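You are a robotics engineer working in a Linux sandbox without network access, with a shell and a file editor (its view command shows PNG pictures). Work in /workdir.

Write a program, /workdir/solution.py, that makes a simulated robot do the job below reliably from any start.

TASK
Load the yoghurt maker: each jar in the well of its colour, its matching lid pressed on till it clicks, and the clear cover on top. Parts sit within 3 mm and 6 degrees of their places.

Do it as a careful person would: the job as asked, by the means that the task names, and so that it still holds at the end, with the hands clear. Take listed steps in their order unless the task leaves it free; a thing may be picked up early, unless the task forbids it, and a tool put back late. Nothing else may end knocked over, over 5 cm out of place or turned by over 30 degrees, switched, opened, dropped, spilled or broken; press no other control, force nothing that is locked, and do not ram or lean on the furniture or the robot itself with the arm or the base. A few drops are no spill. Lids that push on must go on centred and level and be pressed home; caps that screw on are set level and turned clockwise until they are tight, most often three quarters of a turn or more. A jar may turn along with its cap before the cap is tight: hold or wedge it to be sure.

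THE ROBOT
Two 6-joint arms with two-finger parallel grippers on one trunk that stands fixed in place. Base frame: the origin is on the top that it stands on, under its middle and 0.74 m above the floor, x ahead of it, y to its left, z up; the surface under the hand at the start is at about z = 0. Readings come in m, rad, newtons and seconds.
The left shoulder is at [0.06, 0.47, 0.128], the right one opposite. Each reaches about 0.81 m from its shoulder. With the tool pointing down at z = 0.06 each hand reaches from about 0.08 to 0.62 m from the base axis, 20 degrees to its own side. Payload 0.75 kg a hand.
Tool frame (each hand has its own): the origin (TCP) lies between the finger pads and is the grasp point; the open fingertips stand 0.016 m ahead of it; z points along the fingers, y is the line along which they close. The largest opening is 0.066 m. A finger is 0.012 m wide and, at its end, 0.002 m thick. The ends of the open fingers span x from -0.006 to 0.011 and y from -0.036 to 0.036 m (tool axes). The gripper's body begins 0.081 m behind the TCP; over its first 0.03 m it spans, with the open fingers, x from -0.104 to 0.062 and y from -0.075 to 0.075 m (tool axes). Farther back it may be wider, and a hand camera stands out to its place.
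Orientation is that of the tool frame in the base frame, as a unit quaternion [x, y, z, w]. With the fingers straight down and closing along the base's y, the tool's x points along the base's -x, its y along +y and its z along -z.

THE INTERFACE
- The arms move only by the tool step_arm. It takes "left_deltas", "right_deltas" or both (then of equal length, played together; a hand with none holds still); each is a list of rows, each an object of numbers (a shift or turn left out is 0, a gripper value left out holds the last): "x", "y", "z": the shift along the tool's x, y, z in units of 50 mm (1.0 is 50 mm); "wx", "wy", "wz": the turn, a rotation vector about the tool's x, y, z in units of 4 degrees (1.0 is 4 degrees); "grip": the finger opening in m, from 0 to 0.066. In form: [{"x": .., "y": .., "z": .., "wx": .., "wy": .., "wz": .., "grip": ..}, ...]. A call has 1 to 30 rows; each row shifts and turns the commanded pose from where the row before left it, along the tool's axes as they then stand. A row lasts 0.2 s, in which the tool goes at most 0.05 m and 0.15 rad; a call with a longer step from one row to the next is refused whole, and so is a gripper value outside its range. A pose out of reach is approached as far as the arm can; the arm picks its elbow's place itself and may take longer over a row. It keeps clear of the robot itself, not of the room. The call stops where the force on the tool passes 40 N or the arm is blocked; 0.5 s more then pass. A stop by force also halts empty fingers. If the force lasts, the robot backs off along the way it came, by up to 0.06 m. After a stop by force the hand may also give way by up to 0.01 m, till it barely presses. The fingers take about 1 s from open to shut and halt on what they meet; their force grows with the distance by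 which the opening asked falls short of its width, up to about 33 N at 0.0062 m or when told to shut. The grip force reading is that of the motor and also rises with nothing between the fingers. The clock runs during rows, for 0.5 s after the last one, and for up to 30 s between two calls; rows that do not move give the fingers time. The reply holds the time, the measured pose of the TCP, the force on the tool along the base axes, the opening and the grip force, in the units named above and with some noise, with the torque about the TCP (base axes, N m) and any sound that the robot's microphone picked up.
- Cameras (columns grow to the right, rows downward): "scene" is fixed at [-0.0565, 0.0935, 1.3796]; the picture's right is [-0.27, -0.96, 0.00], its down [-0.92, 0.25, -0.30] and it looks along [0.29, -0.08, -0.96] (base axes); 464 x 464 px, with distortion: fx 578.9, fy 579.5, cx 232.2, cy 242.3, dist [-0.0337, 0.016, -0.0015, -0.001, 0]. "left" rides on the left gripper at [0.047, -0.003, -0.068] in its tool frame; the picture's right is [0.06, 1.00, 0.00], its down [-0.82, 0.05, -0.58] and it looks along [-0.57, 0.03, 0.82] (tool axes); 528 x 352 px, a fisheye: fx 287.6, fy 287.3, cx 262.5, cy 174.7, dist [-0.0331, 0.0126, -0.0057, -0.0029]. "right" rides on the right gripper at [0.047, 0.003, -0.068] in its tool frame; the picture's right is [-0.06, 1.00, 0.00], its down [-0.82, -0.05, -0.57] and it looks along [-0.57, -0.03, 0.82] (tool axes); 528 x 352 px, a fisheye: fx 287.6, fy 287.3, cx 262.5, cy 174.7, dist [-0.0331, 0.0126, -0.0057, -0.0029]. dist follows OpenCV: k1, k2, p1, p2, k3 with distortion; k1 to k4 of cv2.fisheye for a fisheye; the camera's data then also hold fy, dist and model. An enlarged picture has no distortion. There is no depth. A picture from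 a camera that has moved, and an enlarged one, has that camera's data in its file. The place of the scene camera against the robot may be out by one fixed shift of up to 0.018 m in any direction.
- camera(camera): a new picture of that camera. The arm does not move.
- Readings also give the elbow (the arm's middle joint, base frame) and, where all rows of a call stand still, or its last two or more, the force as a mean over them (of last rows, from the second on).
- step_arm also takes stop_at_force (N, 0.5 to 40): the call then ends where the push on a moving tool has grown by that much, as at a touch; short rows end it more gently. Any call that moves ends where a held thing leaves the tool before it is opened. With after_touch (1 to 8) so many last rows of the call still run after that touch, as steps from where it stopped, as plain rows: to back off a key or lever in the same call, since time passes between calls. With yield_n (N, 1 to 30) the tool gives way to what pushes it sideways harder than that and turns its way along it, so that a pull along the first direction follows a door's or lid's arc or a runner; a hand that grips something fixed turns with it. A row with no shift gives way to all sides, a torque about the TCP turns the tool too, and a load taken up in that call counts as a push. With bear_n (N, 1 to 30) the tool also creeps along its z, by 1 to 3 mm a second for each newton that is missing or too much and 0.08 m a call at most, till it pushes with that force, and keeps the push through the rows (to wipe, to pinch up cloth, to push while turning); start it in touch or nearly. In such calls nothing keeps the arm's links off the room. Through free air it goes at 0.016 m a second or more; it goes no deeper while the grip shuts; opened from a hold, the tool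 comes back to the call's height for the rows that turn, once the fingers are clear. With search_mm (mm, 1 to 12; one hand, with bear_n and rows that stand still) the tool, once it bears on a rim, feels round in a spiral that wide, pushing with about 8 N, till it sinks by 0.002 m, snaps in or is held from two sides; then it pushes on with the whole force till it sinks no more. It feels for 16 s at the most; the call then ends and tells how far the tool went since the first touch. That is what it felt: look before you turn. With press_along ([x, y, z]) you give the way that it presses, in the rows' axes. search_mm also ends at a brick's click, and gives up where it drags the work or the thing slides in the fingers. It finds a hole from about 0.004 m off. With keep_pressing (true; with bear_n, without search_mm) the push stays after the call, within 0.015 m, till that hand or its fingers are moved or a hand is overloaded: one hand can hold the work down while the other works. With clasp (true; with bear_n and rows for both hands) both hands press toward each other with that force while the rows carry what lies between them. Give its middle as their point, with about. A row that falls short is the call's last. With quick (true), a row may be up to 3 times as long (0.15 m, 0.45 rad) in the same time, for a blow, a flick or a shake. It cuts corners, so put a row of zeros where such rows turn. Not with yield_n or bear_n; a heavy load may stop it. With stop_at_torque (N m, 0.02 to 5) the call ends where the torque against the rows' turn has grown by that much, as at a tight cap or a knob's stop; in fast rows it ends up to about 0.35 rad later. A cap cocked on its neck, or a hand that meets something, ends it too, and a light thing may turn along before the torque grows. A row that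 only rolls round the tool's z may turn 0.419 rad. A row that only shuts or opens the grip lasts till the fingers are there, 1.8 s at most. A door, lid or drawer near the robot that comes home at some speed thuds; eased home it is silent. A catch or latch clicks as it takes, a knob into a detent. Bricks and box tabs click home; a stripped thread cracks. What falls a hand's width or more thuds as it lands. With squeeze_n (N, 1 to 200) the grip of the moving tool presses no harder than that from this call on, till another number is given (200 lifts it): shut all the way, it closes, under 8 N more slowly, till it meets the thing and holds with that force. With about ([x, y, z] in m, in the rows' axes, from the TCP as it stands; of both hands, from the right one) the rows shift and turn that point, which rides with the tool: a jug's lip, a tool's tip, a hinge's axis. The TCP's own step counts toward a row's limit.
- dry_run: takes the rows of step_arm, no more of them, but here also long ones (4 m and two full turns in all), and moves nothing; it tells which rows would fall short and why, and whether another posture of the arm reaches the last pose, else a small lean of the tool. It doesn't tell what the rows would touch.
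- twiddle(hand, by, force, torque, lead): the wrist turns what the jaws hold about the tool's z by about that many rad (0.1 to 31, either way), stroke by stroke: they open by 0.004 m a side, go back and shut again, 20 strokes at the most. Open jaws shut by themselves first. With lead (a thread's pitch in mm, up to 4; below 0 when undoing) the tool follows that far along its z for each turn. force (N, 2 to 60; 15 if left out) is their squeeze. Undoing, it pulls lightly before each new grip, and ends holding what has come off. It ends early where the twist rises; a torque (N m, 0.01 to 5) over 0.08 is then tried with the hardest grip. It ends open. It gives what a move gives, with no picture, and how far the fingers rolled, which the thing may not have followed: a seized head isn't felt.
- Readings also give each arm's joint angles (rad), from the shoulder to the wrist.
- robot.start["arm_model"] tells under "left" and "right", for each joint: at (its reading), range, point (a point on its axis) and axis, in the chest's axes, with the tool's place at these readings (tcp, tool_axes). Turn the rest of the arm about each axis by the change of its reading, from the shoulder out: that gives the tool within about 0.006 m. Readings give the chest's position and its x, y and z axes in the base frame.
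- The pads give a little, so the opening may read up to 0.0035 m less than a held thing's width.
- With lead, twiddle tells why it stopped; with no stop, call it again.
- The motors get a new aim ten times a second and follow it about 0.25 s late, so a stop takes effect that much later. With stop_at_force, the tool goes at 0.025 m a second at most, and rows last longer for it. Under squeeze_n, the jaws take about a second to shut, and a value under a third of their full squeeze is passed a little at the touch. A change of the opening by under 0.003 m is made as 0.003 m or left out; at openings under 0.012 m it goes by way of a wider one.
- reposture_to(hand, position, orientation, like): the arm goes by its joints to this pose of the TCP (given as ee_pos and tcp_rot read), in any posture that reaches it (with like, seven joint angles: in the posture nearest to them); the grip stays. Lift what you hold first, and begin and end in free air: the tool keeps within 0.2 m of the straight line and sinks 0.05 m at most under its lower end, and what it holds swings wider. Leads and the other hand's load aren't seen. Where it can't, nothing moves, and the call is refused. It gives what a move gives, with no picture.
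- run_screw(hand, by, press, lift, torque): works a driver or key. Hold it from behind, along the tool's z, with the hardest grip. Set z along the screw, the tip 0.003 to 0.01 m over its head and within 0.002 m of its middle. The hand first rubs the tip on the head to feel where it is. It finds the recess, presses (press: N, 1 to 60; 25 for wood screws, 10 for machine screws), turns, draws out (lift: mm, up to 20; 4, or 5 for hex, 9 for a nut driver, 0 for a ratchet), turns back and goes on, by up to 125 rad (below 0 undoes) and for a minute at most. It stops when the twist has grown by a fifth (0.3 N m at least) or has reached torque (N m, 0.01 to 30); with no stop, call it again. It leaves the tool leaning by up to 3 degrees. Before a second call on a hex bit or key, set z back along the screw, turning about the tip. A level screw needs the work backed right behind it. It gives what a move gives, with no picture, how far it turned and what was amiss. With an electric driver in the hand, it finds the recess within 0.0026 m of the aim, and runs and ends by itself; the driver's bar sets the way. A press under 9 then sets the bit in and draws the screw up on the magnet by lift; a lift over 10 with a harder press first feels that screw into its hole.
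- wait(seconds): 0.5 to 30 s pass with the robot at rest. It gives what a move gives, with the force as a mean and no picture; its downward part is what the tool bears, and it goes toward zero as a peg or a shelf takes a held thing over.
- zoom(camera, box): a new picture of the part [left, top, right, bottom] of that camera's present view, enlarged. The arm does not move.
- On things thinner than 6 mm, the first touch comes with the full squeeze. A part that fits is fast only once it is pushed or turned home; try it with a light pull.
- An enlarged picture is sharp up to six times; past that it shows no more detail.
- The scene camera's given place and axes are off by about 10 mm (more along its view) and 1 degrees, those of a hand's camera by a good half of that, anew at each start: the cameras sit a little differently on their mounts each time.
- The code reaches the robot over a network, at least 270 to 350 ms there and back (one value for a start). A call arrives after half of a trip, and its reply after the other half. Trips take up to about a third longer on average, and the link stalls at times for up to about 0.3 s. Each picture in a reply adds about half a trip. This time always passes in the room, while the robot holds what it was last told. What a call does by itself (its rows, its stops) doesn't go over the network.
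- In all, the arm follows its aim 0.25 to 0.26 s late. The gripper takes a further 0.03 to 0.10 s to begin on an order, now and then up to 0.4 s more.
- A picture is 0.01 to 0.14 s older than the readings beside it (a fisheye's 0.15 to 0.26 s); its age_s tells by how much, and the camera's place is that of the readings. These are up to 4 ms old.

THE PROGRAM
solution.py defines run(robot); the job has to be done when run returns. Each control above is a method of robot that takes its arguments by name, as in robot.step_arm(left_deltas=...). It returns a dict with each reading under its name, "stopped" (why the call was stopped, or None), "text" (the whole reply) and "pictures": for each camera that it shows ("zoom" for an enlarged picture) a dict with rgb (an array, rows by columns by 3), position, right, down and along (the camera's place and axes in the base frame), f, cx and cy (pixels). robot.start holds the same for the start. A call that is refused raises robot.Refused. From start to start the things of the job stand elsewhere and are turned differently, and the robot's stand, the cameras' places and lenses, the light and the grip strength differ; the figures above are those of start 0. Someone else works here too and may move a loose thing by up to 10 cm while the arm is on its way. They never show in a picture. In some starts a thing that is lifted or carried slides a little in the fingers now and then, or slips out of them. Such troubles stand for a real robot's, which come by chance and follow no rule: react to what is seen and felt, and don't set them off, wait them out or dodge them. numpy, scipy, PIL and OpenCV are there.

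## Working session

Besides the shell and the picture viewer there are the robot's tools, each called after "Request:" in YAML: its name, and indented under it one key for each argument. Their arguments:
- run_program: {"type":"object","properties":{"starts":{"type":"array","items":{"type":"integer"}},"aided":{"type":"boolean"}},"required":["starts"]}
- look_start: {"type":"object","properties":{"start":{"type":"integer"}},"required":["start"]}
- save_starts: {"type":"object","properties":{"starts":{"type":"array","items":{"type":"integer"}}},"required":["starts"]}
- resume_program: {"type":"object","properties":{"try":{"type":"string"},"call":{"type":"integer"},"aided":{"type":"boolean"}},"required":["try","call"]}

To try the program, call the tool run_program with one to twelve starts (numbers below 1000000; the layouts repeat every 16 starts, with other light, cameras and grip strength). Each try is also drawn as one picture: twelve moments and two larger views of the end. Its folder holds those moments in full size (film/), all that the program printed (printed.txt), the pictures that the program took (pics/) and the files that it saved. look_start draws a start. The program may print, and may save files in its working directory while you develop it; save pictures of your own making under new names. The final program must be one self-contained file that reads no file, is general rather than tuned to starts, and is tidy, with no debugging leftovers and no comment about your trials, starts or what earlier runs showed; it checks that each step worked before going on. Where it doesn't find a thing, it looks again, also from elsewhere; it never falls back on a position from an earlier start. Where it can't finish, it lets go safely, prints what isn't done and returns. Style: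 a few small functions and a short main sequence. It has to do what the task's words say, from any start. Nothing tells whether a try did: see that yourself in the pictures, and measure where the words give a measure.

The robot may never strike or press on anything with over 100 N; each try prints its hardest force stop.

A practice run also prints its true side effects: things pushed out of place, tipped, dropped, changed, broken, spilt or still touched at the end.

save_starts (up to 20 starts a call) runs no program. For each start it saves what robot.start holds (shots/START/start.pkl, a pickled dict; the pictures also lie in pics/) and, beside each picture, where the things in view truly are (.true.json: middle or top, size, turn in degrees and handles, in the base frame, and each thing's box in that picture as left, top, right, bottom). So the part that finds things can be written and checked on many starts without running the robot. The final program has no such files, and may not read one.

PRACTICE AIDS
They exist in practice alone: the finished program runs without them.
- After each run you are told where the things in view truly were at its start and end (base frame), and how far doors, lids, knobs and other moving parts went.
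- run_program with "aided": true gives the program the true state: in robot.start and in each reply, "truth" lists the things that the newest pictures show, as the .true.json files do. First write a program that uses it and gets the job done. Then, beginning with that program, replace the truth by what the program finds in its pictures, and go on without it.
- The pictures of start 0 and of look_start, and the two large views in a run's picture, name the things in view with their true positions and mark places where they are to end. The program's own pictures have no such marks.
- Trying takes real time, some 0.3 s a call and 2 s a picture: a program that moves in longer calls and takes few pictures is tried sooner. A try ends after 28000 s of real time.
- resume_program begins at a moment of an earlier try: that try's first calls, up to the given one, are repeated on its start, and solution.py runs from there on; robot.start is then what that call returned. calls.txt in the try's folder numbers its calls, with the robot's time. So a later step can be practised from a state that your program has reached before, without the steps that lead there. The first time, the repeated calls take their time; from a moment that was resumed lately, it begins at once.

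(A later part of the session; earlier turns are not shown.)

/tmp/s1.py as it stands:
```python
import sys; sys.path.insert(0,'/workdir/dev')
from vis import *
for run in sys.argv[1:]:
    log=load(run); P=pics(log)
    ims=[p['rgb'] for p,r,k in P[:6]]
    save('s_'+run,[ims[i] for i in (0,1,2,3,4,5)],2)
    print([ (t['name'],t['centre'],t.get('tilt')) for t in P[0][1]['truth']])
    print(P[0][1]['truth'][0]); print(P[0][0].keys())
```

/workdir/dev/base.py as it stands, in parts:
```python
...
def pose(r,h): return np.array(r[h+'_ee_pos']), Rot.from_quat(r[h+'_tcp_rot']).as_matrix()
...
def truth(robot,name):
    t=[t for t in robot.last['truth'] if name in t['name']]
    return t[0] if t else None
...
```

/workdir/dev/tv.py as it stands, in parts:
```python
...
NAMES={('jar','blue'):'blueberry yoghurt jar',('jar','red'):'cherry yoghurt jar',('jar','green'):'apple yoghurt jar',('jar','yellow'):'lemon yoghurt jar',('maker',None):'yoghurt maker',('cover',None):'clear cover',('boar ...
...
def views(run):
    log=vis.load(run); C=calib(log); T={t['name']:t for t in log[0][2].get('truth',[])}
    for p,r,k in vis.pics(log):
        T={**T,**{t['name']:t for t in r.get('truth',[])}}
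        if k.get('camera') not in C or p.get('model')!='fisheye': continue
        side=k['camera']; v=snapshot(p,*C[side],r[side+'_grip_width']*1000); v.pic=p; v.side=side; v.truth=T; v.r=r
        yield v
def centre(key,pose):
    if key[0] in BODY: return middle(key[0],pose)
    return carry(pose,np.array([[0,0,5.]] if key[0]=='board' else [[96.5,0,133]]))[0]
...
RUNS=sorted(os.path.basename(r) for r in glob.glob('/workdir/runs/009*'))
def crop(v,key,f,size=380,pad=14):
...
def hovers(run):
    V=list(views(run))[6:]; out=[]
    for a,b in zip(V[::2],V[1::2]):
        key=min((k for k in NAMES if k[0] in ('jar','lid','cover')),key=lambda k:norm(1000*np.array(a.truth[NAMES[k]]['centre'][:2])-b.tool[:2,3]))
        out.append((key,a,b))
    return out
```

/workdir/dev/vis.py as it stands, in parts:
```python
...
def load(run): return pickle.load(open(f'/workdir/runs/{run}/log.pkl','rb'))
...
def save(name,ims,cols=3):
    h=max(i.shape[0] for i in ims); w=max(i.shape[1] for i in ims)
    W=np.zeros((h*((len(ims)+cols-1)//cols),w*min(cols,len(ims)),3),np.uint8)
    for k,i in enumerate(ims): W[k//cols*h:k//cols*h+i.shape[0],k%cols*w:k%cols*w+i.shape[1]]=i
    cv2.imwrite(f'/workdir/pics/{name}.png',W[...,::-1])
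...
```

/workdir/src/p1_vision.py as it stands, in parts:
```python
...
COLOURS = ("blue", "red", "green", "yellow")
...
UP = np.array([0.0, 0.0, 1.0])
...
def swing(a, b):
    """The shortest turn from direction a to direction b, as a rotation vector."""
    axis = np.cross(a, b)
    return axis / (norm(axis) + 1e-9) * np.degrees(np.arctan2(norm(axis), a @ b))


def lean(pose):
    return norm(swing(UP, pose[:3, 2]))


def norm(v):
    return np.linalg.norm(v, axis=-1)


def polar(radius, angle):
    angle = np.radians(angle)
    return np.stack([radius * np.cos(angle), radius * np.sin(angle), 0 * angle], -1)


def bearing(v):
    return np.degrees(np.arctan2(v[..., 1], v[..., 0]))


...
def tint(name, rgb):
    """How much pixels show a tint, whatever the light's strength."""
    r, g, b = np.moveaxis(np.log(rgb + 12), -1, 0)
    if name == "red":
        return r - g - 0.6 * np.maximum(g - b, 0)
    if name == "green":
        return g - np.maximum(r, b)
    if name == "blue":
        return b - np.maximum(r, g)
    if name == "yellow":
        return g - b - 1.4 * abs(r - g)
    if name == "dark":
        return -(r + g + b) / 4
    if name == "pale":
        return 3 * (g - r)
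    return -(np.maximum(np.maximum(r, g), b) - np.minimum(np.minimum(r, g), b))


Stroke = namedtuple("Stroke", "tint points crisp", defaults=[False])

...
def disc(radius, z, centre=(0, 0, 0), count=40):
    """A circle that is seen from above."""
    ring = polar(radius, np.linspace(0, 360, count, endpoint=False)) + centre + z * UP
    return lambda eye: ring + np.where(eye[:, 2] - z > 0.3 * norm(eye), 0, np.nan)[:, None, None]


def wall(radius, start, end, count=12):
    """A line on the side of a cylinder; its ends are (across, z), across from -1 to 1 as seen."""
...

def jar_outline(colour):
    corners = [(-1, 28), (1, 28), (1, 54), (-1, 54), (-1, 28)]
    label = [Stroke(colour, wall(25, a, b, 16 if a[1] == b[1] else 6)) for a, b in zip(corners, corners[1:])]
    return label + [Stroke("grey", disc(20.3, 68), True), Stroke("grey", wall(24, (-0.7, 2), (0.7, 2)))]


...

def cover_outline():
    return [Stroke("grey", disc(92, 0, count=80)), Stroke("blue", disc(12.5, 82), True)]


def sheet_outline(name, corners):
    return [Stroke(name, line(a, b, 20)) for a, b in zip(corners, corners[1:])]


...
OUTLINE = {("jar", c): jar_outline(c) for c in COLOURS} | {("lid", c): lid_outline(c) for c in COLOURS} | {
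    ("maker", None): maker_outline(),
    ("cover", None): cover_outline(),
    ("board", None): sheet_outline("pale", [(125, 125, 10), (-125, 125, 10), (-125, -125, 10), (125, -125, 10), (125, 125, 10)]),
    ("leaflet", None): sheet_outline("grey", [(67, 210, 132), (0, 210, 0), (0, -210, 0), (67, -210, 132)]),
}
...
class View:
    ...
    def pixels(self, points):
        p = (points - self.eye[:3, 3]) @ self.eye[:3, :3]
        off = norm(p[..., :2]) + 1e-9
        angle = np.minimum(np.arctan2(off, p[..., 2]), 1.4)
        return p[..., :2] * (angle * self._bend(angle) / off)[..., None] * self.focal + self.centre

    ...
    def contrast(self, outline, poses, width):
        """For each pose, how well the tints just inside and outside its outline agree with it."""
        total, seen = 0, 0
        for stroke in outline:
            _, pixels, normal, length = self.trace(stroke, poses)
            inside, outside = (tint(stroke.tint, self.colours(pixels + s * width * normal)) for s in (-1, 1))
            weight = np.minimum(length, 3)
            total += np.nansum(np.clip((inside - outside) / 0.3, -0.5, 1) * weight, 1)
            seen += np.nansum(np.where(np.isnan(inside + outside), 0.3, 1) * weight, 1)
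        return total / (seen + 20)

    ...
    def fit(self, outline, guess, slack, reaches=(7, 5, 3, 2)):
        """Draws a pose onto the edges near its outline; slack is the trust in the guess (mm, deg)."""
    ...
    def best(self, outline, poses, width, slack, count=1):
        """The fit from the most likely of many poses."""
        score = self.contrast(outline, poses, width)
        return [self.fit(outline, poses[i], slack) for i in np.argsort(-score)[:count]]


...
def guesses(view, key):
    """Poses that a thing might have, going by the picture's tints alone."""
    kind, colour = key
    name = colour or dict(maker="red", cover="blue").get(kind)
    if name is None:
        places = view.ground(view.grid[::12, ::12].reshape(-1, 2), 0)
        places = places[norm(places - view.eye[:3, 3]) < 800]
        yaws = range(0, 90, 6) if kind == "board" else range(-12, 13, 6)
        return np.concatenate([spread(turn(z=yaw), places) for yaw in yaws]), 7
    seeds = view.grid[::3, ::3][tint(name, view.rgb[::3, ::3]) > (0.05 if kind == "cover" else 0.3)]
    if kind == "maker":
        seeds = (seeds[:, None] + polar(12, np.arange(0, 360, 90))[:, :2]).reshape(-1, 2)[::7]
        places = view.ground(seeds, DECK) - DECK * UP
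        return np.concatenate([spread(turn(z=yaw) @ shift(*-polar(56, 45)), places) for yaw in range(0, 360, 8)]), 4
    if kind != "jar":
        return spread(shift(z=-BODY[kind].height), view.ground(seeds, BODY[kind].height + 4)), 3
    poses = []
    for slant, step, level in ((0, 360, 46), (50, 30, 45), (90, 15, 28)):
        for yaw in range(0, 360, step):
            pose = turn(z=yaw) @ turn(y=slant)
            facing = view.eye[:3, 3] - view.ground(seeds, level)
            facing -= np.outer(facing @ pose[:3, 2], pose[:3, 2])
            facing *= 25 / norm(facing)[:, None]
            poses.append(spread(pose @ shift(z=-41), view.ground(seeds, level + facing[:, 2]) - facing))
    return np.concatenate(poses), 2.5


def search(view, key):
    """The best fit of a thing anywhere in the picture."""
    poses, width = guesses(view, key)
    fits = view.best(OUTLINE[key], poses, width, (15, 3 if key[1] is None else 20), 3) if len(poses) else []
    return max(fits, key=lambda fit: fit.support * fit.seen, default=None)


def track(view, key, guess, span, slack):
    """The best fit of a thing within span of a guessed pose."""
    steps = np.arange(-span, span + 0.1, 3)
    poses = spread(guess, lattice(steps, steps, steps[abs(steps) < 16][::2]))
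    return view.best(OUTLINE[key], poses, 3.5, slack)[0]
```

View /workdir/pics/m.png

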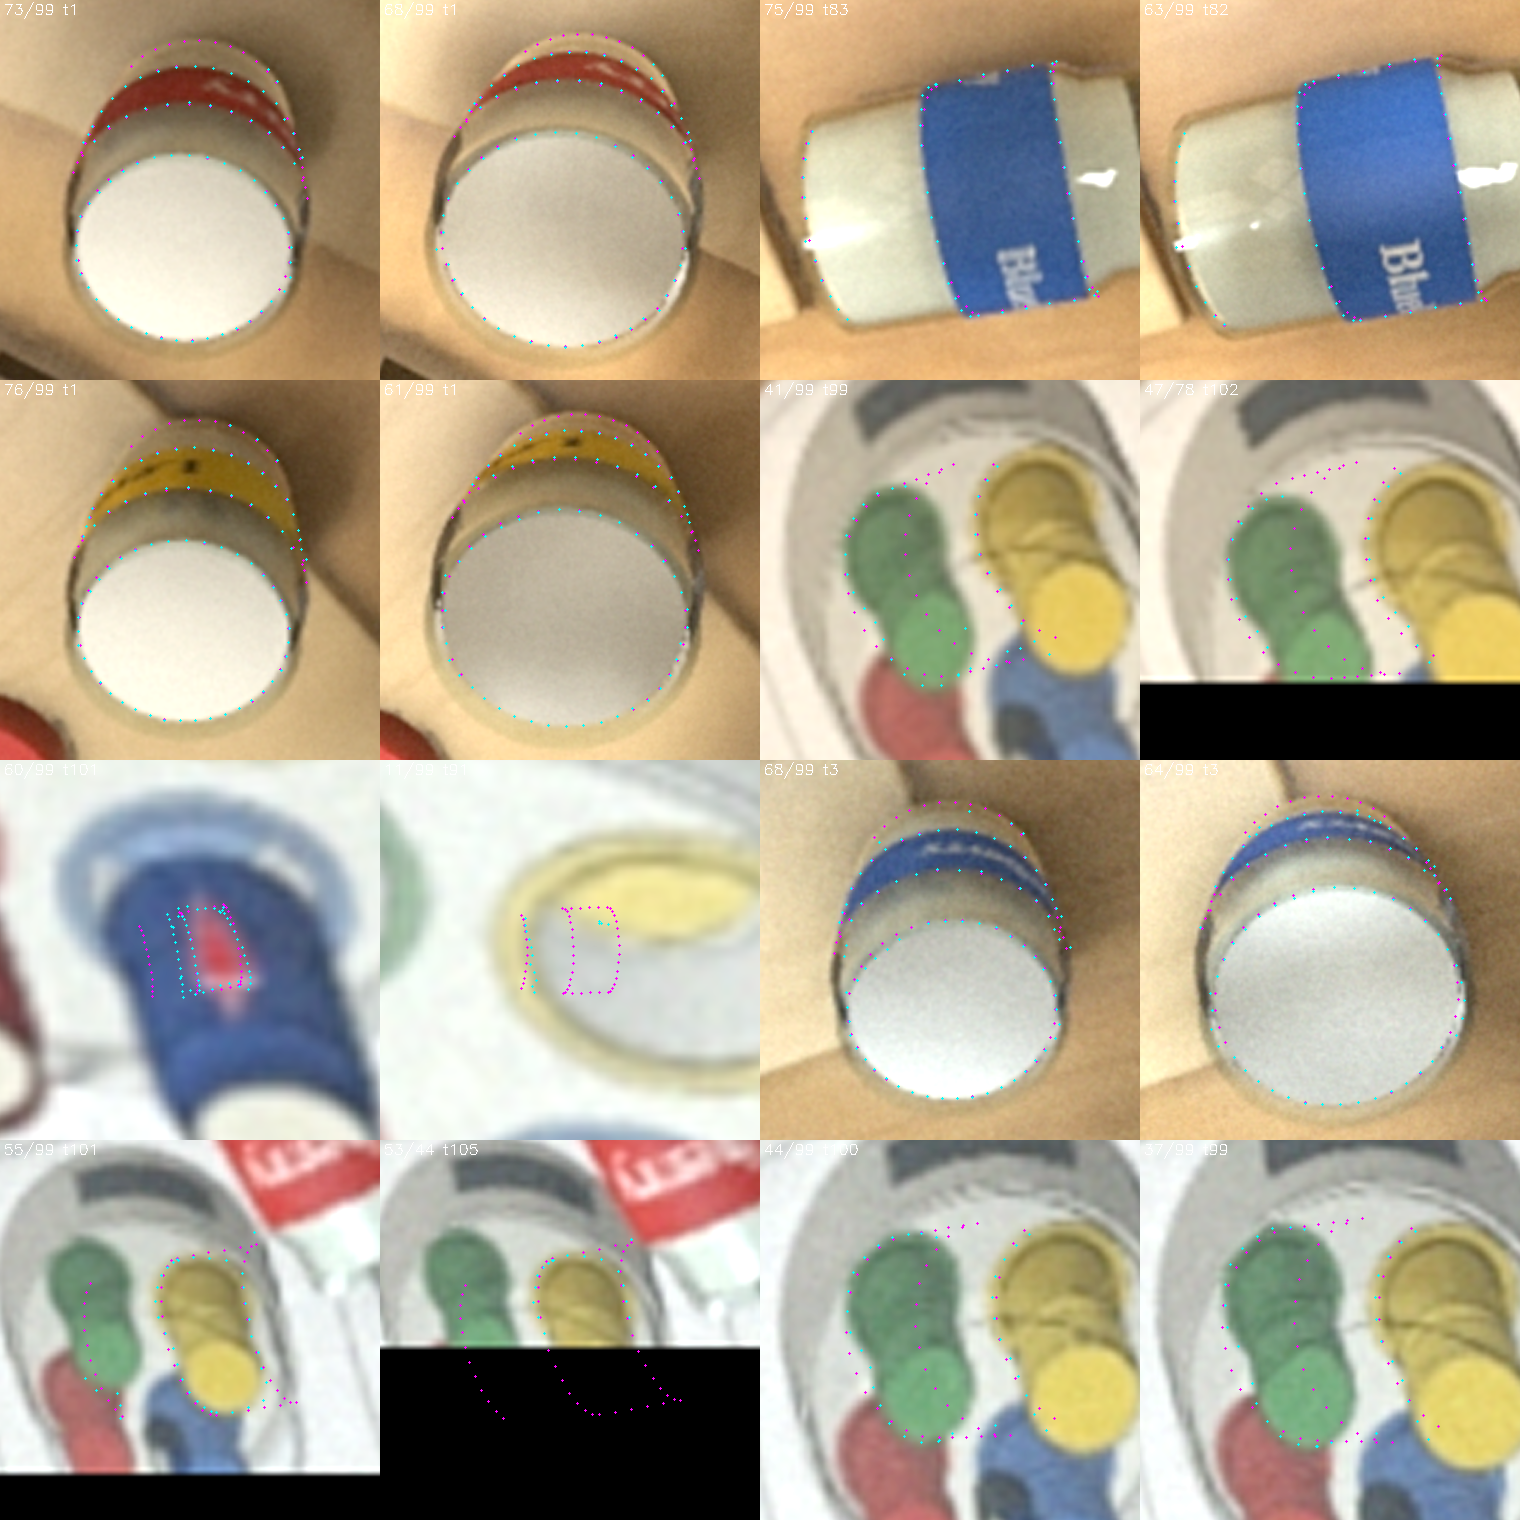

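```bash
cd /workdir/src && python3 - <<'E'
s=open('p1_vision.py').read()
a=s.index("def search"); b=s.index("def track")
s=s[:a]+'''def search(view, key, possible):
    """The best fit of a thing anywhere in the picture where it can be."""
    poses, width = guesses(view, key)
    poses = poses[possible(poses[:, :3, 3] + poses[:, :3, 2] * 25)]
    fits = view.best(OUTLINE[key], poses, width, (15, 3 if key[1] is None else 20), 3) if len(poses) else []
    return max(fits, key=lambda fit: fit.support * fit.seen, default=None)


'''+s[b:]
open('p1_vision.py','w').write(s)
E
cd /workdir/dev && cat > t4.py <<'E'
from tv import *
from multiprocessing import Pool
def one(run):
    out=[]
    for i,v in enumerate(list(views(run))[:6]):
        L=v.truth['yoghurt leaflet']; lc=1000*np.array(L['centre']); mc=1000*np.array(v.truth['yoghurt maker']['centre'])
        for key in OUTLINE:
            def poss(P):
                ok=(P[:,0]<620)&(abs(P[:,1])<650)
                if key[0]!='leaflet': ok&=~((P[:,0]>lc[0]-96+25)&(abs(P[:,1]-lc[1])<260))
                if key[0] in ('jar','lid','cover'): ok&=norm(P[:,:2]-mc[:2])>100
                return ok
            f=search(v,key,poss)
            if f is None: continue
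            t=v.truth[NAMES[key]]; e=centre(key,f.pose)-1000*np.array(t['centre'])
            out.append((run,i,key,f,v.contrast(OUTLINE[key],f.pose[None],2)[0],e,t['tilt']))
    return out
if __name__=='__main__':
    cv2.setNumThreads(1)
    with Pool(2) as p: R=sum(p.map(one,RUNS),[])
    pickle.dump(R,open('/tmp/R.pkl','wb'))
E
time OMP_NUM_THREADS=1 python3 t4.py && cat > t6.py <<'E'
from tv import *
R=pickle.load(open('/tmp/R.pkl','rb'))
for kind in ('jar','lid','maker','cover','board','leaflet'):
    A=[r for r in R if r[2][0]==kind]
    q=lambda r:r[3].support*r[4]
    T=[r for r in A if norm(r[5][:2])<45]; F=[r for r in A if norm(r[5][:2])>=45]
    print(kind,len(T),len(F),'true q',np.percentile([100*q(r) for r in T],[5,25,50,75]),'false q',np.percentile([100*q(r) for r in F] or [0],[50,90,97,100]))
    bad=[];err=[];bq=[]
    for run in RUNS:
        for key in {r[2] for r in A}:
            c=[r for r in A if r[0]==run and r[2]==key]
            b=max(c,key=q); err.append(b[5]); bq.append(q(b))
            if norm(b[5][:2])>35 or (key[1] and abs(lean(b[3].pose)-b[6])>10): bad.append('%s/%d %s q%d e%s t%d/%d'%(run[9:],b[1],key[1],100*q(b),b[5].round(),lean(b[3].pose),b[6]))
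    print('   best q min %.2f'%min(bq),'err p50,p90',np.percentile(abs(np.array(err)),[50,90],axis=0).ravel(),bad)
E
python3 t6.py
```

```text
jar 105 167 true q [32.  40.  45.2 51.2] false q [21.  30.9 39.6 41.9]
   best q min 0.30 err p50,p90 [12.7 11.5  3.9 23.8 21.4  9.4] ['29/5 green q39 e[-238.  -99.    0.] t48/0', '30/3 green q29 e[-20.  12.  -2.] t12/0', '46/3 green q35 e[-19.   7.   1.] t12/0']
lid 130 114 true q [30.7 53.  63.1 70.2] false q [19.4 48.3 54.6 61.7]
   best q min 0.52 err p50,p90 [10.6 12.7  4.7 25.4 20.9  7.7] ['21/2 yellow q81 e[-10.  13.  -1.] t15/0', '29/2 yellow q81 e[ 6. 13.  0.] t16/0', '30/4 yellow q54 e[-33. -21.  -8.] t20/21', '43/2 yellow q81 e[ 6. 16. -3.] t7/19', '46/4 yellow q52 e[-37. -23.  -7.] t20/21', '46/4 green q76 e[-30. -21.  -0.] t7/0', '46/4 blue q69 e[-26. -25.   5.] t10/16', '47/2 green q80 e[  6. -15.   1.] t13/0']
maker 45 27 true q [52.3 65.8 72.  80.9] false q [ 2.8  3.9 13.7 45.1]
   best q min 0.71 err p50,p90 [10.4  4.7  4.1 18.9 11.1  8.2] []
cover 6 65 true q [10.9 25.7 38.5 42.4] false q [ 3.6  6.9  8.3 11. ]
   best q min 0.05 err p50,p90 [ 86.8 281.6  10.4 246.  648.3  35.7] ['17/2 None q5 e[-57. 559.  30.] t3/0', '18/2 None q8 e[-76. 380.  11.] t1/0', '25/2 None q6 e[133. 718.   4.] t3/0', '28/4 None q10 e[ 97. 655.  25.] t2/0', '30/4 None q7 e[110. 590.   5.] t1/0', '46/4 None q7 e[106. 591.   4.] t5/0', '47/5 None q5 e[294.  43.   8.] t4/0', '49/5 None q4 e[259. 183.   0.] t4/0']
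board 36 36 true q [10.9 22.8 28.8 35. ] false q [ 9.9 18.  29.9 30.9]
   best q min 0.16 err p50,p90 [12.1 13.1  6.2 38.1 40.  10.5] ['46/2 None q21 e[190. 416.  -6.] t0/0', '49/1 None q30 e[39. 42. -2.] t1/0']
leaflet 48 24 true q [15.  34.3 52.3 58.5] false q [16.3 34.9 42.1 54.8]
   best q min 0.57 err p50,p90 [10.3  5.6  2.2 18.6 11.7  3.8] []
real	0m48.314s
user	1m30.098s
sys	0m2.891s
```

```bash
cd /workdir/dev && cat > t7.py <<'E'
from tv import *
ims=[]
for run in RUNS[:8]:
    V=list(views(run)); c=1000*np.array(V[1].truth['clear cover']['centre'])
    hv=[h for h in hovers(run) if h[1].side=='right']
    for v in (V[1],V[3],hv[0][1]):
        c=1000*np.array(v.truth['clear cover']['centre'])
        u=v.pixels(c[None])[0]; s=2.6*norm(c-v.eye[:3,3])/400
        ims.append(cv2.warpAffine(v.pic['rgb'],np.array([[s,0,200-s*u[0]],[0,s,170-s*u[1]]]),(400,340),flags=cv2.INTER_CUBIC))
vis.save('m',ims[:16],4)
E
python3 t7.py
```

```text
(no output)
```

View /workdir/pics/m.png

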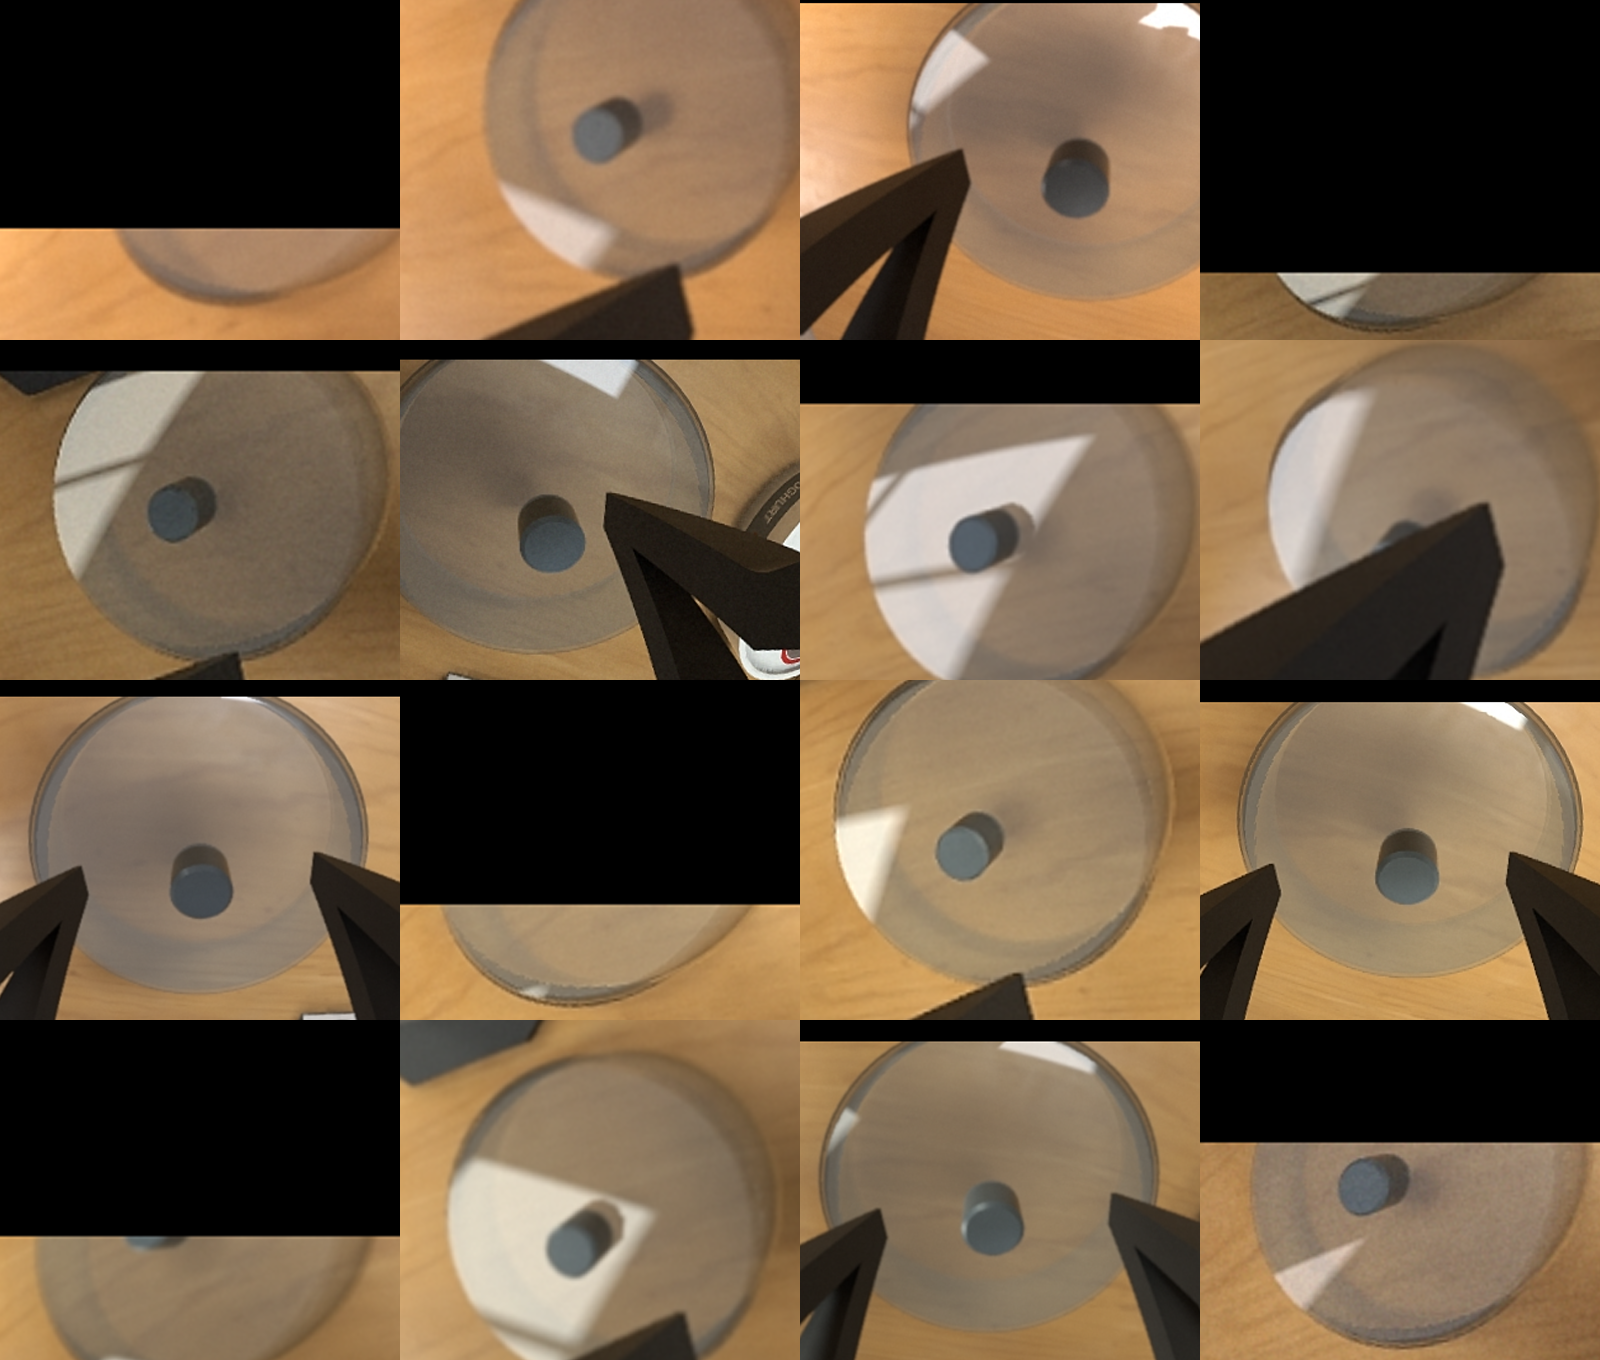

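```bash
cd /workdir/src && python3 - <<'E'
s=open('p1_vision.py').read()
s=s.replace('''    if name == "pale":''','''    if name == "cool":
        return b - r
    if name == "pale":''')
s=s.replace('''def jar_outline''','''def rear(radius, z, count=60):
    """The far part of a cylinder's top edge, where it is the silhouette."""
    def points(eye):
        half = np.degrees(np.arccos(np.minimum(1, radius / (norm(eye[:, :2]) + 1e-9))))
        return polar(radius, bearing(eye)[:, None] + np.linspace(half, 360 - half, count, axis=1)) + z * UP
    return points


def jar_outline''')
a=s.index("def cover_outline"); b=s.index("def sheet_outline")
s=s[:a]+'''def cover_outline(zt=60, rt=92, rk=12.5):
    return [Stroke("cool", rear(rt, zt)), Stroke("cool", wall(92, (-1, 0), (1, 0), 20)),
            Stroke("cool", disc(rk, 82), True), Stroke("dark", wall(rk, (-0.9, zt), (0.9, zt)))]


'''+s[b:]
s=s.replace('dict(maker="red", cover="blue")','dict(maker="red", cover="cool")').replace('(0.05 if kind == "cover" else 0.3)','(0 if kind == "cover" else 0.3)')
open('p1_vision.py','w').write(s)
E
cd /workdir/dev && cat > t7.py <<'E'
from tv import *
import p1_vision as PV
key=('cover',None); S=[]
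for run in RUNS:
    V=list(views(run)); hv=[h for h in hovers(run) if h[1].side=='right']
    for v in (V[1],V[3],hv[0][1],hv[0][2]):
        c=1000*np.array(v.truth['clear cover']['centre'])
        f=search(v,key,lambda P:norm(P[:,:2]-c[:2])<50)
        if f and f.seen>.5: S.append((v,f.pose))
print(len(S))
def sc(x):
    o=cover_outline(*x); F=[v.fit(o,p,(10,3),(5,3,2)) for v,p in S]; return np.mean([f.support for f in F])
x=[60,92,12.5]
for j,vals in ((2,(11,11.5,12,12.5,13,13.5,14)),(0,(54,56,58,60,62,64)),(1,(88,90,91,92)),(2,(11,11.5,12,12.5,13,13.5,14)),(0,(54,56,58,60,62,64))):
    r=[sc(x[:j]+[a]+x[j+1:]) for a in vals]; x[j]=vals[int(np.argmax(r))]; print(x,np.array(r)*100)
OUTLINE[key]=cover_outline(*x)
vis.save('m',[crop(v,key,v.fit(OUTLINE[key],p,(10,3)),520) for v,p in S[2:8]],3)
E
python3 t7.py
```

```text
32
[60, 92, 14] [57.7 60.9 62.5 62.6 62.3 65.2 76.6]
[56, 92, 14] [80.  83.2 80.8 76.6 73.4 69. ]
[56, 91, 14] [75.  84.  84.8 83.2]
[56, 91, 14] [56.6 60.7 63.3 65.6 67.9 75.1 84.8]
[56, 91, 14] [78.2 84.8 83.4 79.1 76.  71.1]
```

View /workdir/pics/m.png

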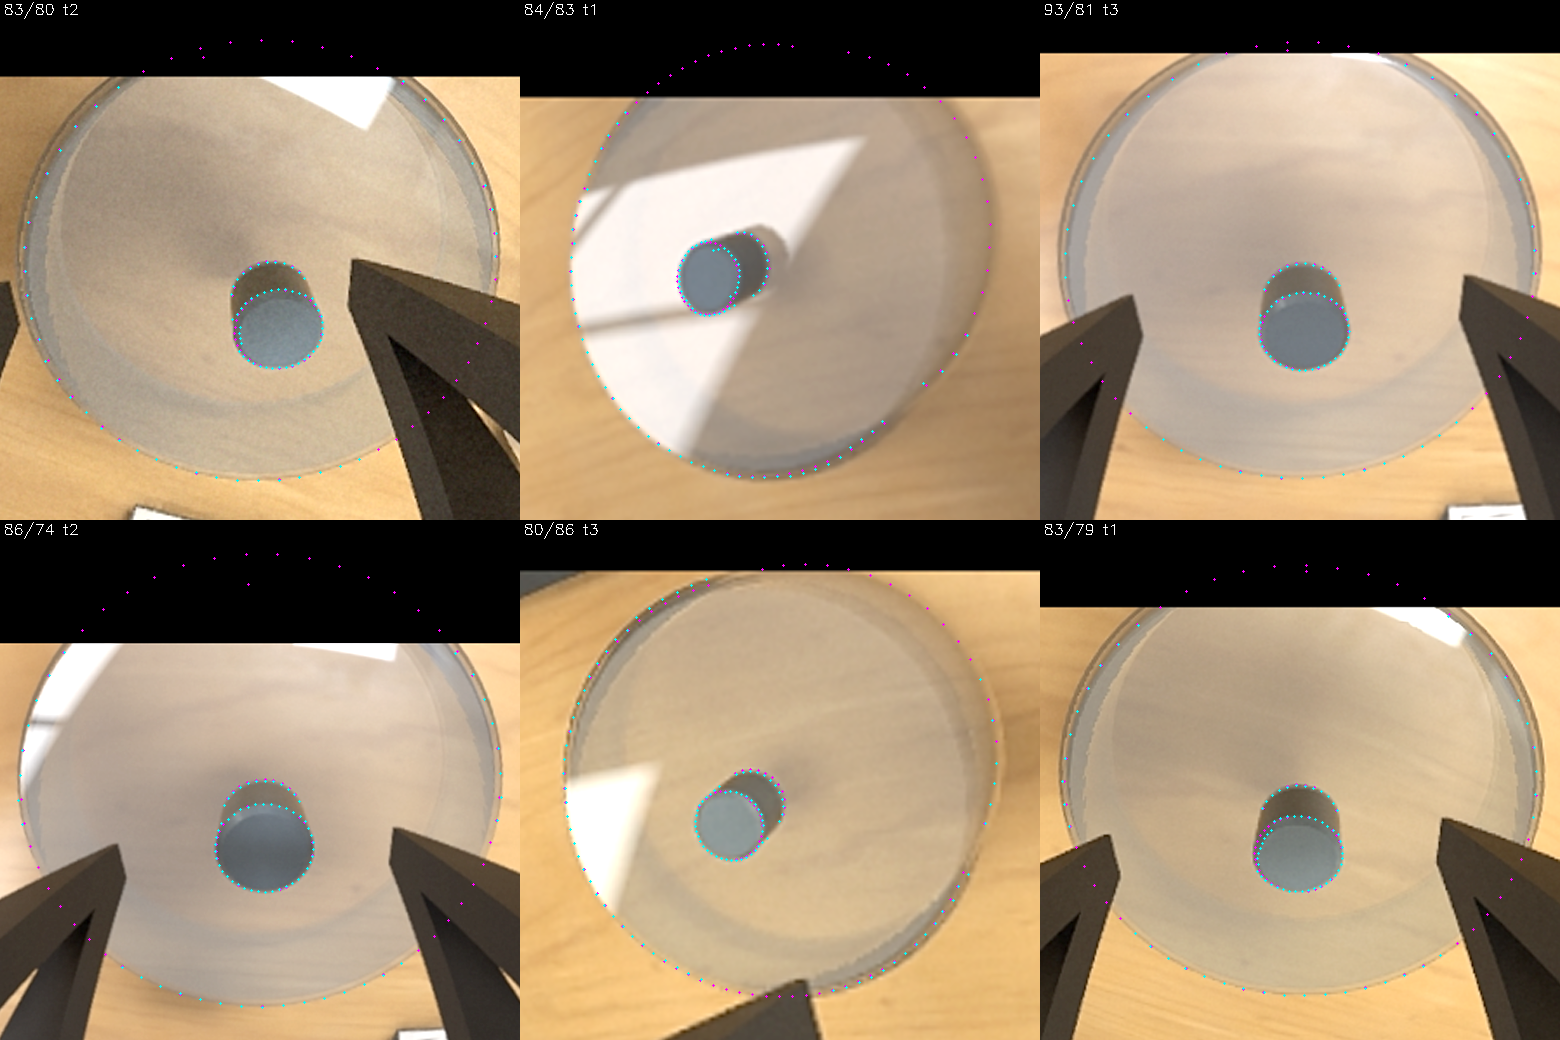

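```bash
cd /workdir/src && python3 - <<'E'
s=open('p1_vision.py').read()
a=s.index("def cover_outline"); b=s.index("def sheet_outline")
s=s[:a]+'''def cover_outline():
    return [Stroke("cool", rear(91, 57)), Stroke("cool", wall(92, (-1, 0), (1, 0), 20)),
            Stroke("cool", disc(14, 82), True), Stroke("dark", wall(14, (-0.9, 57), (0.9, 57)))]


'''+s[b:]
s=s.replace('''            total += np.nansum(np.clip((inside - outside) / 0.3, -0.5, 1) * weight, 1)
''','''            outside = np.maximum(outside, TINT_FLOOR.get(stroke.tint, -9))
            total += np.nansum(np.clip((inside - outside) / 0.25, -0.5, 1) * weight, 1)
''')
s=s.replace('''Stroke = namedtuple(''','''TINT_FLOOR = dict(red=0.2, green=0.05, blue=0.05, yellow=0.2, grey=-0.6)
Stroke = namedtuple(''')
open('p1_vision.py','w').write(s)
E
cd /workdir/dev && cat > t5.py <<'E'
from tv import *
ims=[];E=[]
for run in sys.argv[2:] or RUNS:
    for key,a,b in hovers(run):
        if key[0]!=sys.argv[1]: continue
        t=a.truth[NAMES[key]]; c=1000*np.array(t['centre'])
        f=search(a,key,lambda P:norm(P[:,:2]-c[:2])<50)
        if f is None: print(run,key,'none'); continue
        g=track(b,key,f.pose,9,(10,15))
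        ax=lambda f:swing(UP,f.pose[:3,2])[:2]
        e=centre(key,f.pose)-c; d=centre(key,g.pose)-centre(key,f.pose); E.append(np.r_[e,d,f.support*100,g.support*100,lean(f.pose)-t['tilt'],lean(g.pose)-t['tilt']])
        if t['tilt']>0 or abs(E[-1][-2:]).max()>6 or norm(d)>3.5 or min(f.support,g.support)<.55:
            print(run[9:],key[1],'%d %d'%(f.support*100,g.support*100),e,d,'tilt %d %d / %d'%(lean(f.pose),lean(g.pose),t['tilt']),ax(f),ax(g))
            if abs(E[-1][-2:]).max()>7 or norm(d)>3.5 or min(f.support,g.support)<.55: ims+=[crop(a,key,f,300),crop(b,key,g,300)]
print(np.median(E,0),np.std(E,0))
if ims: vis.save('m',ims[:18],6)
E
python3 t5.py lid
```

```text
17 red 88 93 [-5.8  5.3 -3.5] [ 3.8 -0.1  1.9] tilt 5 2 / 0 [2.5 4.7] [-2.1  1.1]
17 blue 93 92 [-4.9  7.  -2.7] [ 3.8 -0.4  1.1] tilt 5 1 / 0 [2.6 5.4] [-1.8  0.8]
17 yellow 95 87 [-6.4  3.4 -4.4] [2.8 0.6 3.6] tilt 11 15 / 15 [  0.6 -11.7] [  2.8 -14.9]
17 green 87 84 [-5.8  3.9 -3.1] [ 4.5 -0.2  0.4] tilt 5 4 / 0 [2.6 4.7] [0. 4.]
18 yellow 95 92 [ 3.6 -5.2 -5.1] [-1.7  1.7  2.2] tilt 17 15 / 17 [-10.2 -13.6] [-14.3  -7.2]
21 red 93 74 [-2.3  7.  -4.9] [3.2 0.3 2.3] tilt 4 4 / 0 [1.8 4.3] [-0.1  4.1]
21 yellow 95 79 [-3.9  6.5 -3.5] [4.1 0.5 1. ] tilt 5 5 / 0 [2.6 4.4] [1.4 5.2]
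21 green 90 84 [-1.2  8.5 -4.9] [ 2.9 -0.4  2.2] tilt 4 3 / 0 [2.6 3.2] [2.4 2.8]
28 red 84 88 [ -3.5 -12.1  -4.7] [-0.1  4.1  2.5] tilt 18 17 / 18 [ -1.2 -18.2] [  2.4 -17.6]
28 yellow 95 84 [ 2.1 -8.8 -2.2] [-1.1  2.7  0.3] tilt 17 18 / 15 [-17.5   1. ] [-18.1  -0. ]
30 red 87 91 [ -8.7 -14.5   1.8] [ 1.4  2.9 -1.9] tilt 2 4 / 0 [-1.6  2.3] [-4.   1.7]
30 blue 90 87 [-14.4 -13.7   3.3] [ 1.9  1.9 -0.9] tilt 13 12 / 16 [  5.1 -12. ] [  4.4 -12.1]
30 yellow 90 90 [ -4.4 -15.2  -0.5] [-0.5  2.6 -1.3] tilt 19 24 / 21 [-19.4  -4.4] [-24.8  -2.9]
30 green 88 94 [-12.  -15.8   0.9] [ 1.8  3.4 -0.9] tilt 3 3 / 0 [-2.6  2.1] [-3.2  1.8]
43 red 88 85 [ 0.4  7.2 -4.5] [ 3.3 -0.7  1.4] tilt 5 2 / 0 [4.9 1.4] [1.3 2.3]
43 blue 93 76 [ 1.7  7.7 -5.1] [ 3.  -0.6  2.1] tilt 4 3 / 0 [4.  1.4] [0.  3.1]
43 yellow 95 85 [ 1.   4.8 -6.7] [1.2 2.6 4.2] tilt 19 9 / 19 [ -4.3 -18.6] [-7.  -6.8]
46 red 90 85 [ -8.3 -14.2   1. ] [ 2.2  2.7 -0.9] tilt 3 5 / 0 [-1.8  2.4] [-4.2  2.8]
46 blue 92 89 [-14.3 -14.    2.9] [ 2.3  2.  -1.2] tilt 12 12 / 16 [  5.  -11.3] [  4.5 -11.3]
46 yellow 85 77 [ -5.1 -15.1  -0.4] [ 0.2  2.4 -1.3] tilt 17 25 / 21 [-17.7  -2.5] [-25.3  -2.9]
46 green 90 94 [-11.9 -15.5   0.6] [ 2.5  2.8 -0.3] tilt 3 4 / 0 [-2.3  2.9] [-3.1  2.5]
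47 blue 93 92 [  1.8 -12.3  -1.7] [-2.3  1.7 -0.8] tilt 19 18 / 18 [ 13. -14.] [ 13.1 -13.2]
47 yellow 95 84 [ 6.1 -6.9 -4.6] [-4.   1.9  2.5] tilt 20 21 / 18 [ -0.5 -20.2] [  6.  -20.7]
49 red 88 95 [-5.3  4.6 -3.3] [3.8 0.6 1. ] tilt 5 2 / 0 [2.6 4.6] [-2.2 -0.2]
49 blue 93 93 [-4.3  6.8 -2.3] [ 3.4 -0.3  0.7] tilt 6 2 / 0 [2.8 5.4] [-2.2  1. ]
49 yellow 95 82 [-6.   2.4 -5.7] [2.7 1.7 5.1] tilt 11 10 / 15 [ -0.4 -11.6] [ -1.2 -10.6]
49 green 88 95 [-5.6  4.1 -2.6] [ 4.4 -0.3  0.3] tilt 5 4 / 0 [2.6 4.9] [-0.2  4.3]
51 yellow 95 92 [ 1.4  4.4 -5. ] [-0.2  0.5  3.3] tilt 9 10 / 12 [-6.4 -6.9] [-6.  -8.5]
[ 0.3 -0.2 -3.4  1.   0.4  0.3 92.1 87.3  3.1  2.3] [5.2 8.4 2.4 2.2 1.5 1.6 3.  5.7 2.7 2.7]
```

```bash
cd /workdir/src && python3 - <<'E'
s=open('p1_vision.py').read()
s=s.replace('''        return 3 * (g - r)
''','''        return np.where((r - b > 0.25) & (abs(g - r + 0.3) < 0.25), 3 * (g - r), np.nan)
''')
open('p1_vision.py','w').write(s)
E
cd /workdir/dev && OMP_NUM_THREADS=1 python3 t4.py && python3 t6.py
```

```text
jar 103 169 true q [22.9 34.3 39.3 46.6] false q [13.1 25.1 30.2 36.9]
   best q min 0.21 err p50,p90 [11.3 11.3  4.3 23.8 21.4 12.3] ['30/3 green q30 e[-21.   9.   0.] t12/0', '46/3 green q30 e[-19.   7.   1.] t12/0', '46/4 yellow q52 e[-32. -17. -14.] t2/0', '49/3 blue q26 e[-184. -104.  -18.] t71/0']
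lid 135 109 true q [26.4 53.1 64.7 71.1] false q [-0.6 46.3 57.2 66.6]
   best q min 0.52 err p50,p90 [10.6 12.6  4.7 26.3 20.9  7.5] ['21/2 yellow q81 e[-10.  13.  -1.] t15/0', '29/2 yellow q81 e[ 6. 13.  0.] t16/0', '30/4 yellow q54 e[-33. -21.  -8.] t20/21', '43/2 yellow q81 e[ 6. 16. -2.] t6/19', '46/4 green q77 e[-30. -21.  -0.] t7/0', '46/4 yellow q53 e[-37. -23.  -7.] t20/21', '46/4 blue q70 e[-26. -25.   5.] t10/16', '47/2 green q78 e[  6. -15.   1.] t14/0']
maker 46 26 true q [45.9 62.8 71.3 80. ] false q [-0.6  2.8 15.2 44.4]
   best q min 0.67 err p50,p90 [10.3  4.7  3.4 18.9 12.5 10.4] []
cover 19 53 true q [34.  49.8 58.8 65.3] false q [ 5.4  9.6 10.8 28.4]
   best q min 0.46 err p50,p90 [ 9.2  4.3 11.  20.2 13.8 18.6] []
board 51 21 true q [18.2 25.  32.2 37.4] false q [ 1.9 18.5 27.7 35.6]
   best q min 0.32 err p50,p90 [11.4 10.3  6.4 30.5 21.1  8.5] ['46/4 None q36 e[-31. -21.  -8.] t4/0', '49/1 None q35 e[40. 41. -3.] t2/0']
leaflet 48 24 true q [10.9 33.  52.4 56.9] false q [18.  33.5 42.6 55.3]
   best q min 0.56 err p50,p90 [10.3  5.6  2.3 18.6 11.7  6. ] []
```

```bash
cd /workdir/dev && cat > t8.py <<'E'
from tv import *
R=pickle.load(open('/tmp/R.pkl','rb')); q=lambda r:r[3].support*r[4]
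VV={run:list(views(run))[:6] for run in RUNS}
def sel(kind,true,n,rev): return sorted([r for r in R if r[2][0]==kind and (norm(r[5][:2])<45)==true],key=q,reverse=rev)[:n]
best=[max([r for r in R if r[0]==run and r[2]==('jar',c) and norm(r[5][:2])<45],key=q) for run in RUNS for c in COLOURS]
L=sel('jar',False,6,True)+sorted(best,key=q)[:6]+sel('lid',False,6,True)
print([(r[0][9:],r[1],r[2],round(q(r),2)) for r in L])
vis.save('m',[crop(VV[r[0]][r[1]],r[2],r[3],260) for r in L],6)
E
python3 t8.py
```

```text
Traceback (most recent call last):
  File "/workdir/dev/t8.py", line 5, in <module>
    best=[max([r for r in R if r[0]==run and r[2]==('jar',c) and norm(r[5][:2])<45],key=q) for run in RUNS for c in COLOURS]
          ~~~^^^^^^^^^^^^^^^^^^^^^^^^^^^^^^^^^^^^^^^^^^^^^^^^^^^^^^^^^^^^^^^^^^^^^^^^^^^^^
ValueError: max() iterable argument is empty
```

View /workdir/pics/m.png

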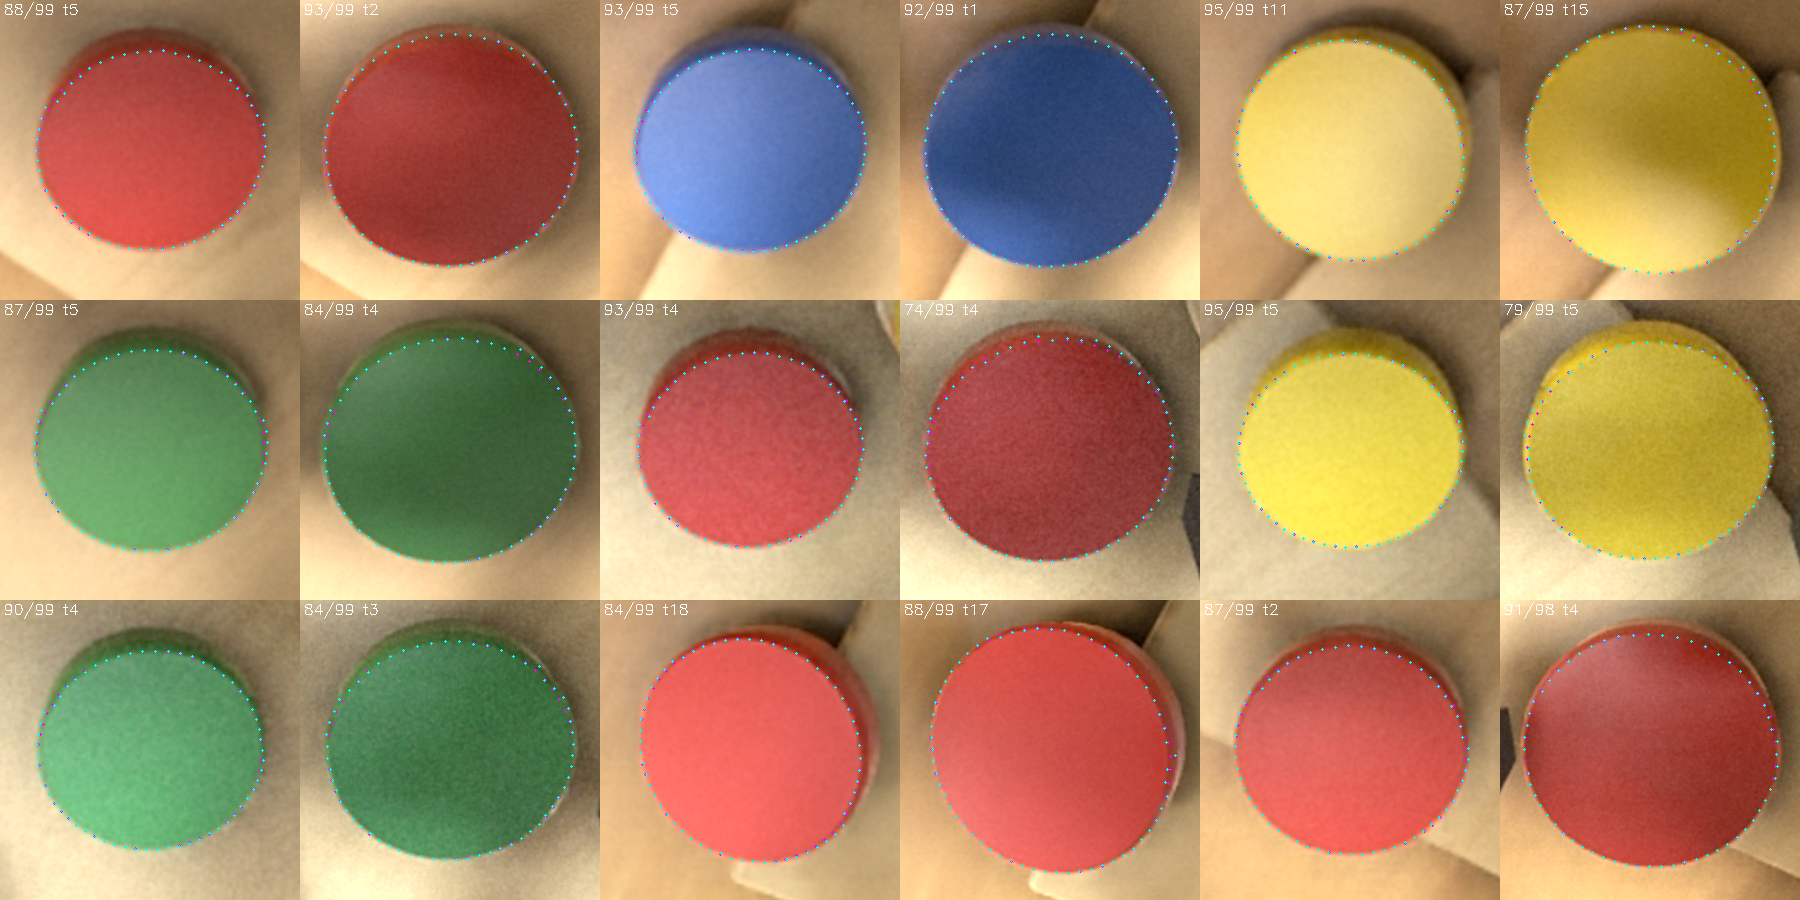

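```bash
cd /workdir/dev && sed -i 's/best=\[max(\[r for r in R if r\[0\]==run and r\[2\]==(.jar.,c) and norm(r\[5\]\[:2\])<45\],key=q)/best=[max([r for r in R if r[0]==run and r[2]==("jar",c)],key=q)/' t8.py && python3 t8.py && python3 /tmp/s1.py 009_start49 | head -1
```

```text
[('18', 0, ('jar', 'yellow'), np.float64(0.37)), ('29', 3, ('jar', 'red'), np.float64(0.35)), ('25', 0, ('jar', 'yellow'), np.float64(0.35)), ('29', 5, ('jar', 'green'), np.float64(0.31)), ('21', 3, ('jar', 'blue'), np.float64(0.31)), ('49', 1, ('jar', 'green'), np.float64(0.3)), ('47', 0, ('jar', 'blue'), np.float64(0.21)), ('49', 3, ('jar', 'blue'), np.float64(0.27)), ('17', 4, ('jar', 'blue'), np.float64(0.29)), ('46', 3, ('jar', 'green'), np.float64(0.3)), ('30', 3, ('jar', 'green'), np.float64(0.31)), ('49', 0, ('jar', 'red'), np.float64(0.34)), ('25', 5, ('lid', 'yellow'), np.float64(0.67)), ('49', 3, ('lid', 'blue'), np.float64(0.63)), ('49', 1, ('lid', 'red'), np.float64(0.61)), ('49', 3, ('lid', 'green'), np.float64(0.58)), ('43', 1, ('lid', 'green'), np.float64(0.54)), ('17', 3, ('lid', 'blue'), np.float64(0.5))]
[('yoghurt maker', [0.366, -0.123, 0.025], 0), ('cherry yoghurt jar', [0.475, 0.024, 0.036], 0), ('blueberry yoghurt jar', [0.428, 0.258, 0.046], 0), ('lemon yoghurt jar', [0.355, 0.274, 0.046], 0), ('apple yoghurt jar', [0.462, 0.187, 0.046], 0), ('clear cover', [0.27, -0.405, 0.041], 0), ('red jar lid', [0.355, 0.103, 0.018], 0), ('blue jar lid', [0.224, 0.124, 0.018], 0), ('yellow jar lid', [0.206, 0.268, 0.015], 15), ('green jar lid', [0.3, 0.186, 0.018], 0), ('yoghurt board', [0.345, 0.175, 0.005], 0), ('yoghurt leaflet', [0.615, -0.085, 0.133], 0), ('light switch rocker', [0.735, 0.4, 0.353], None)]
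```

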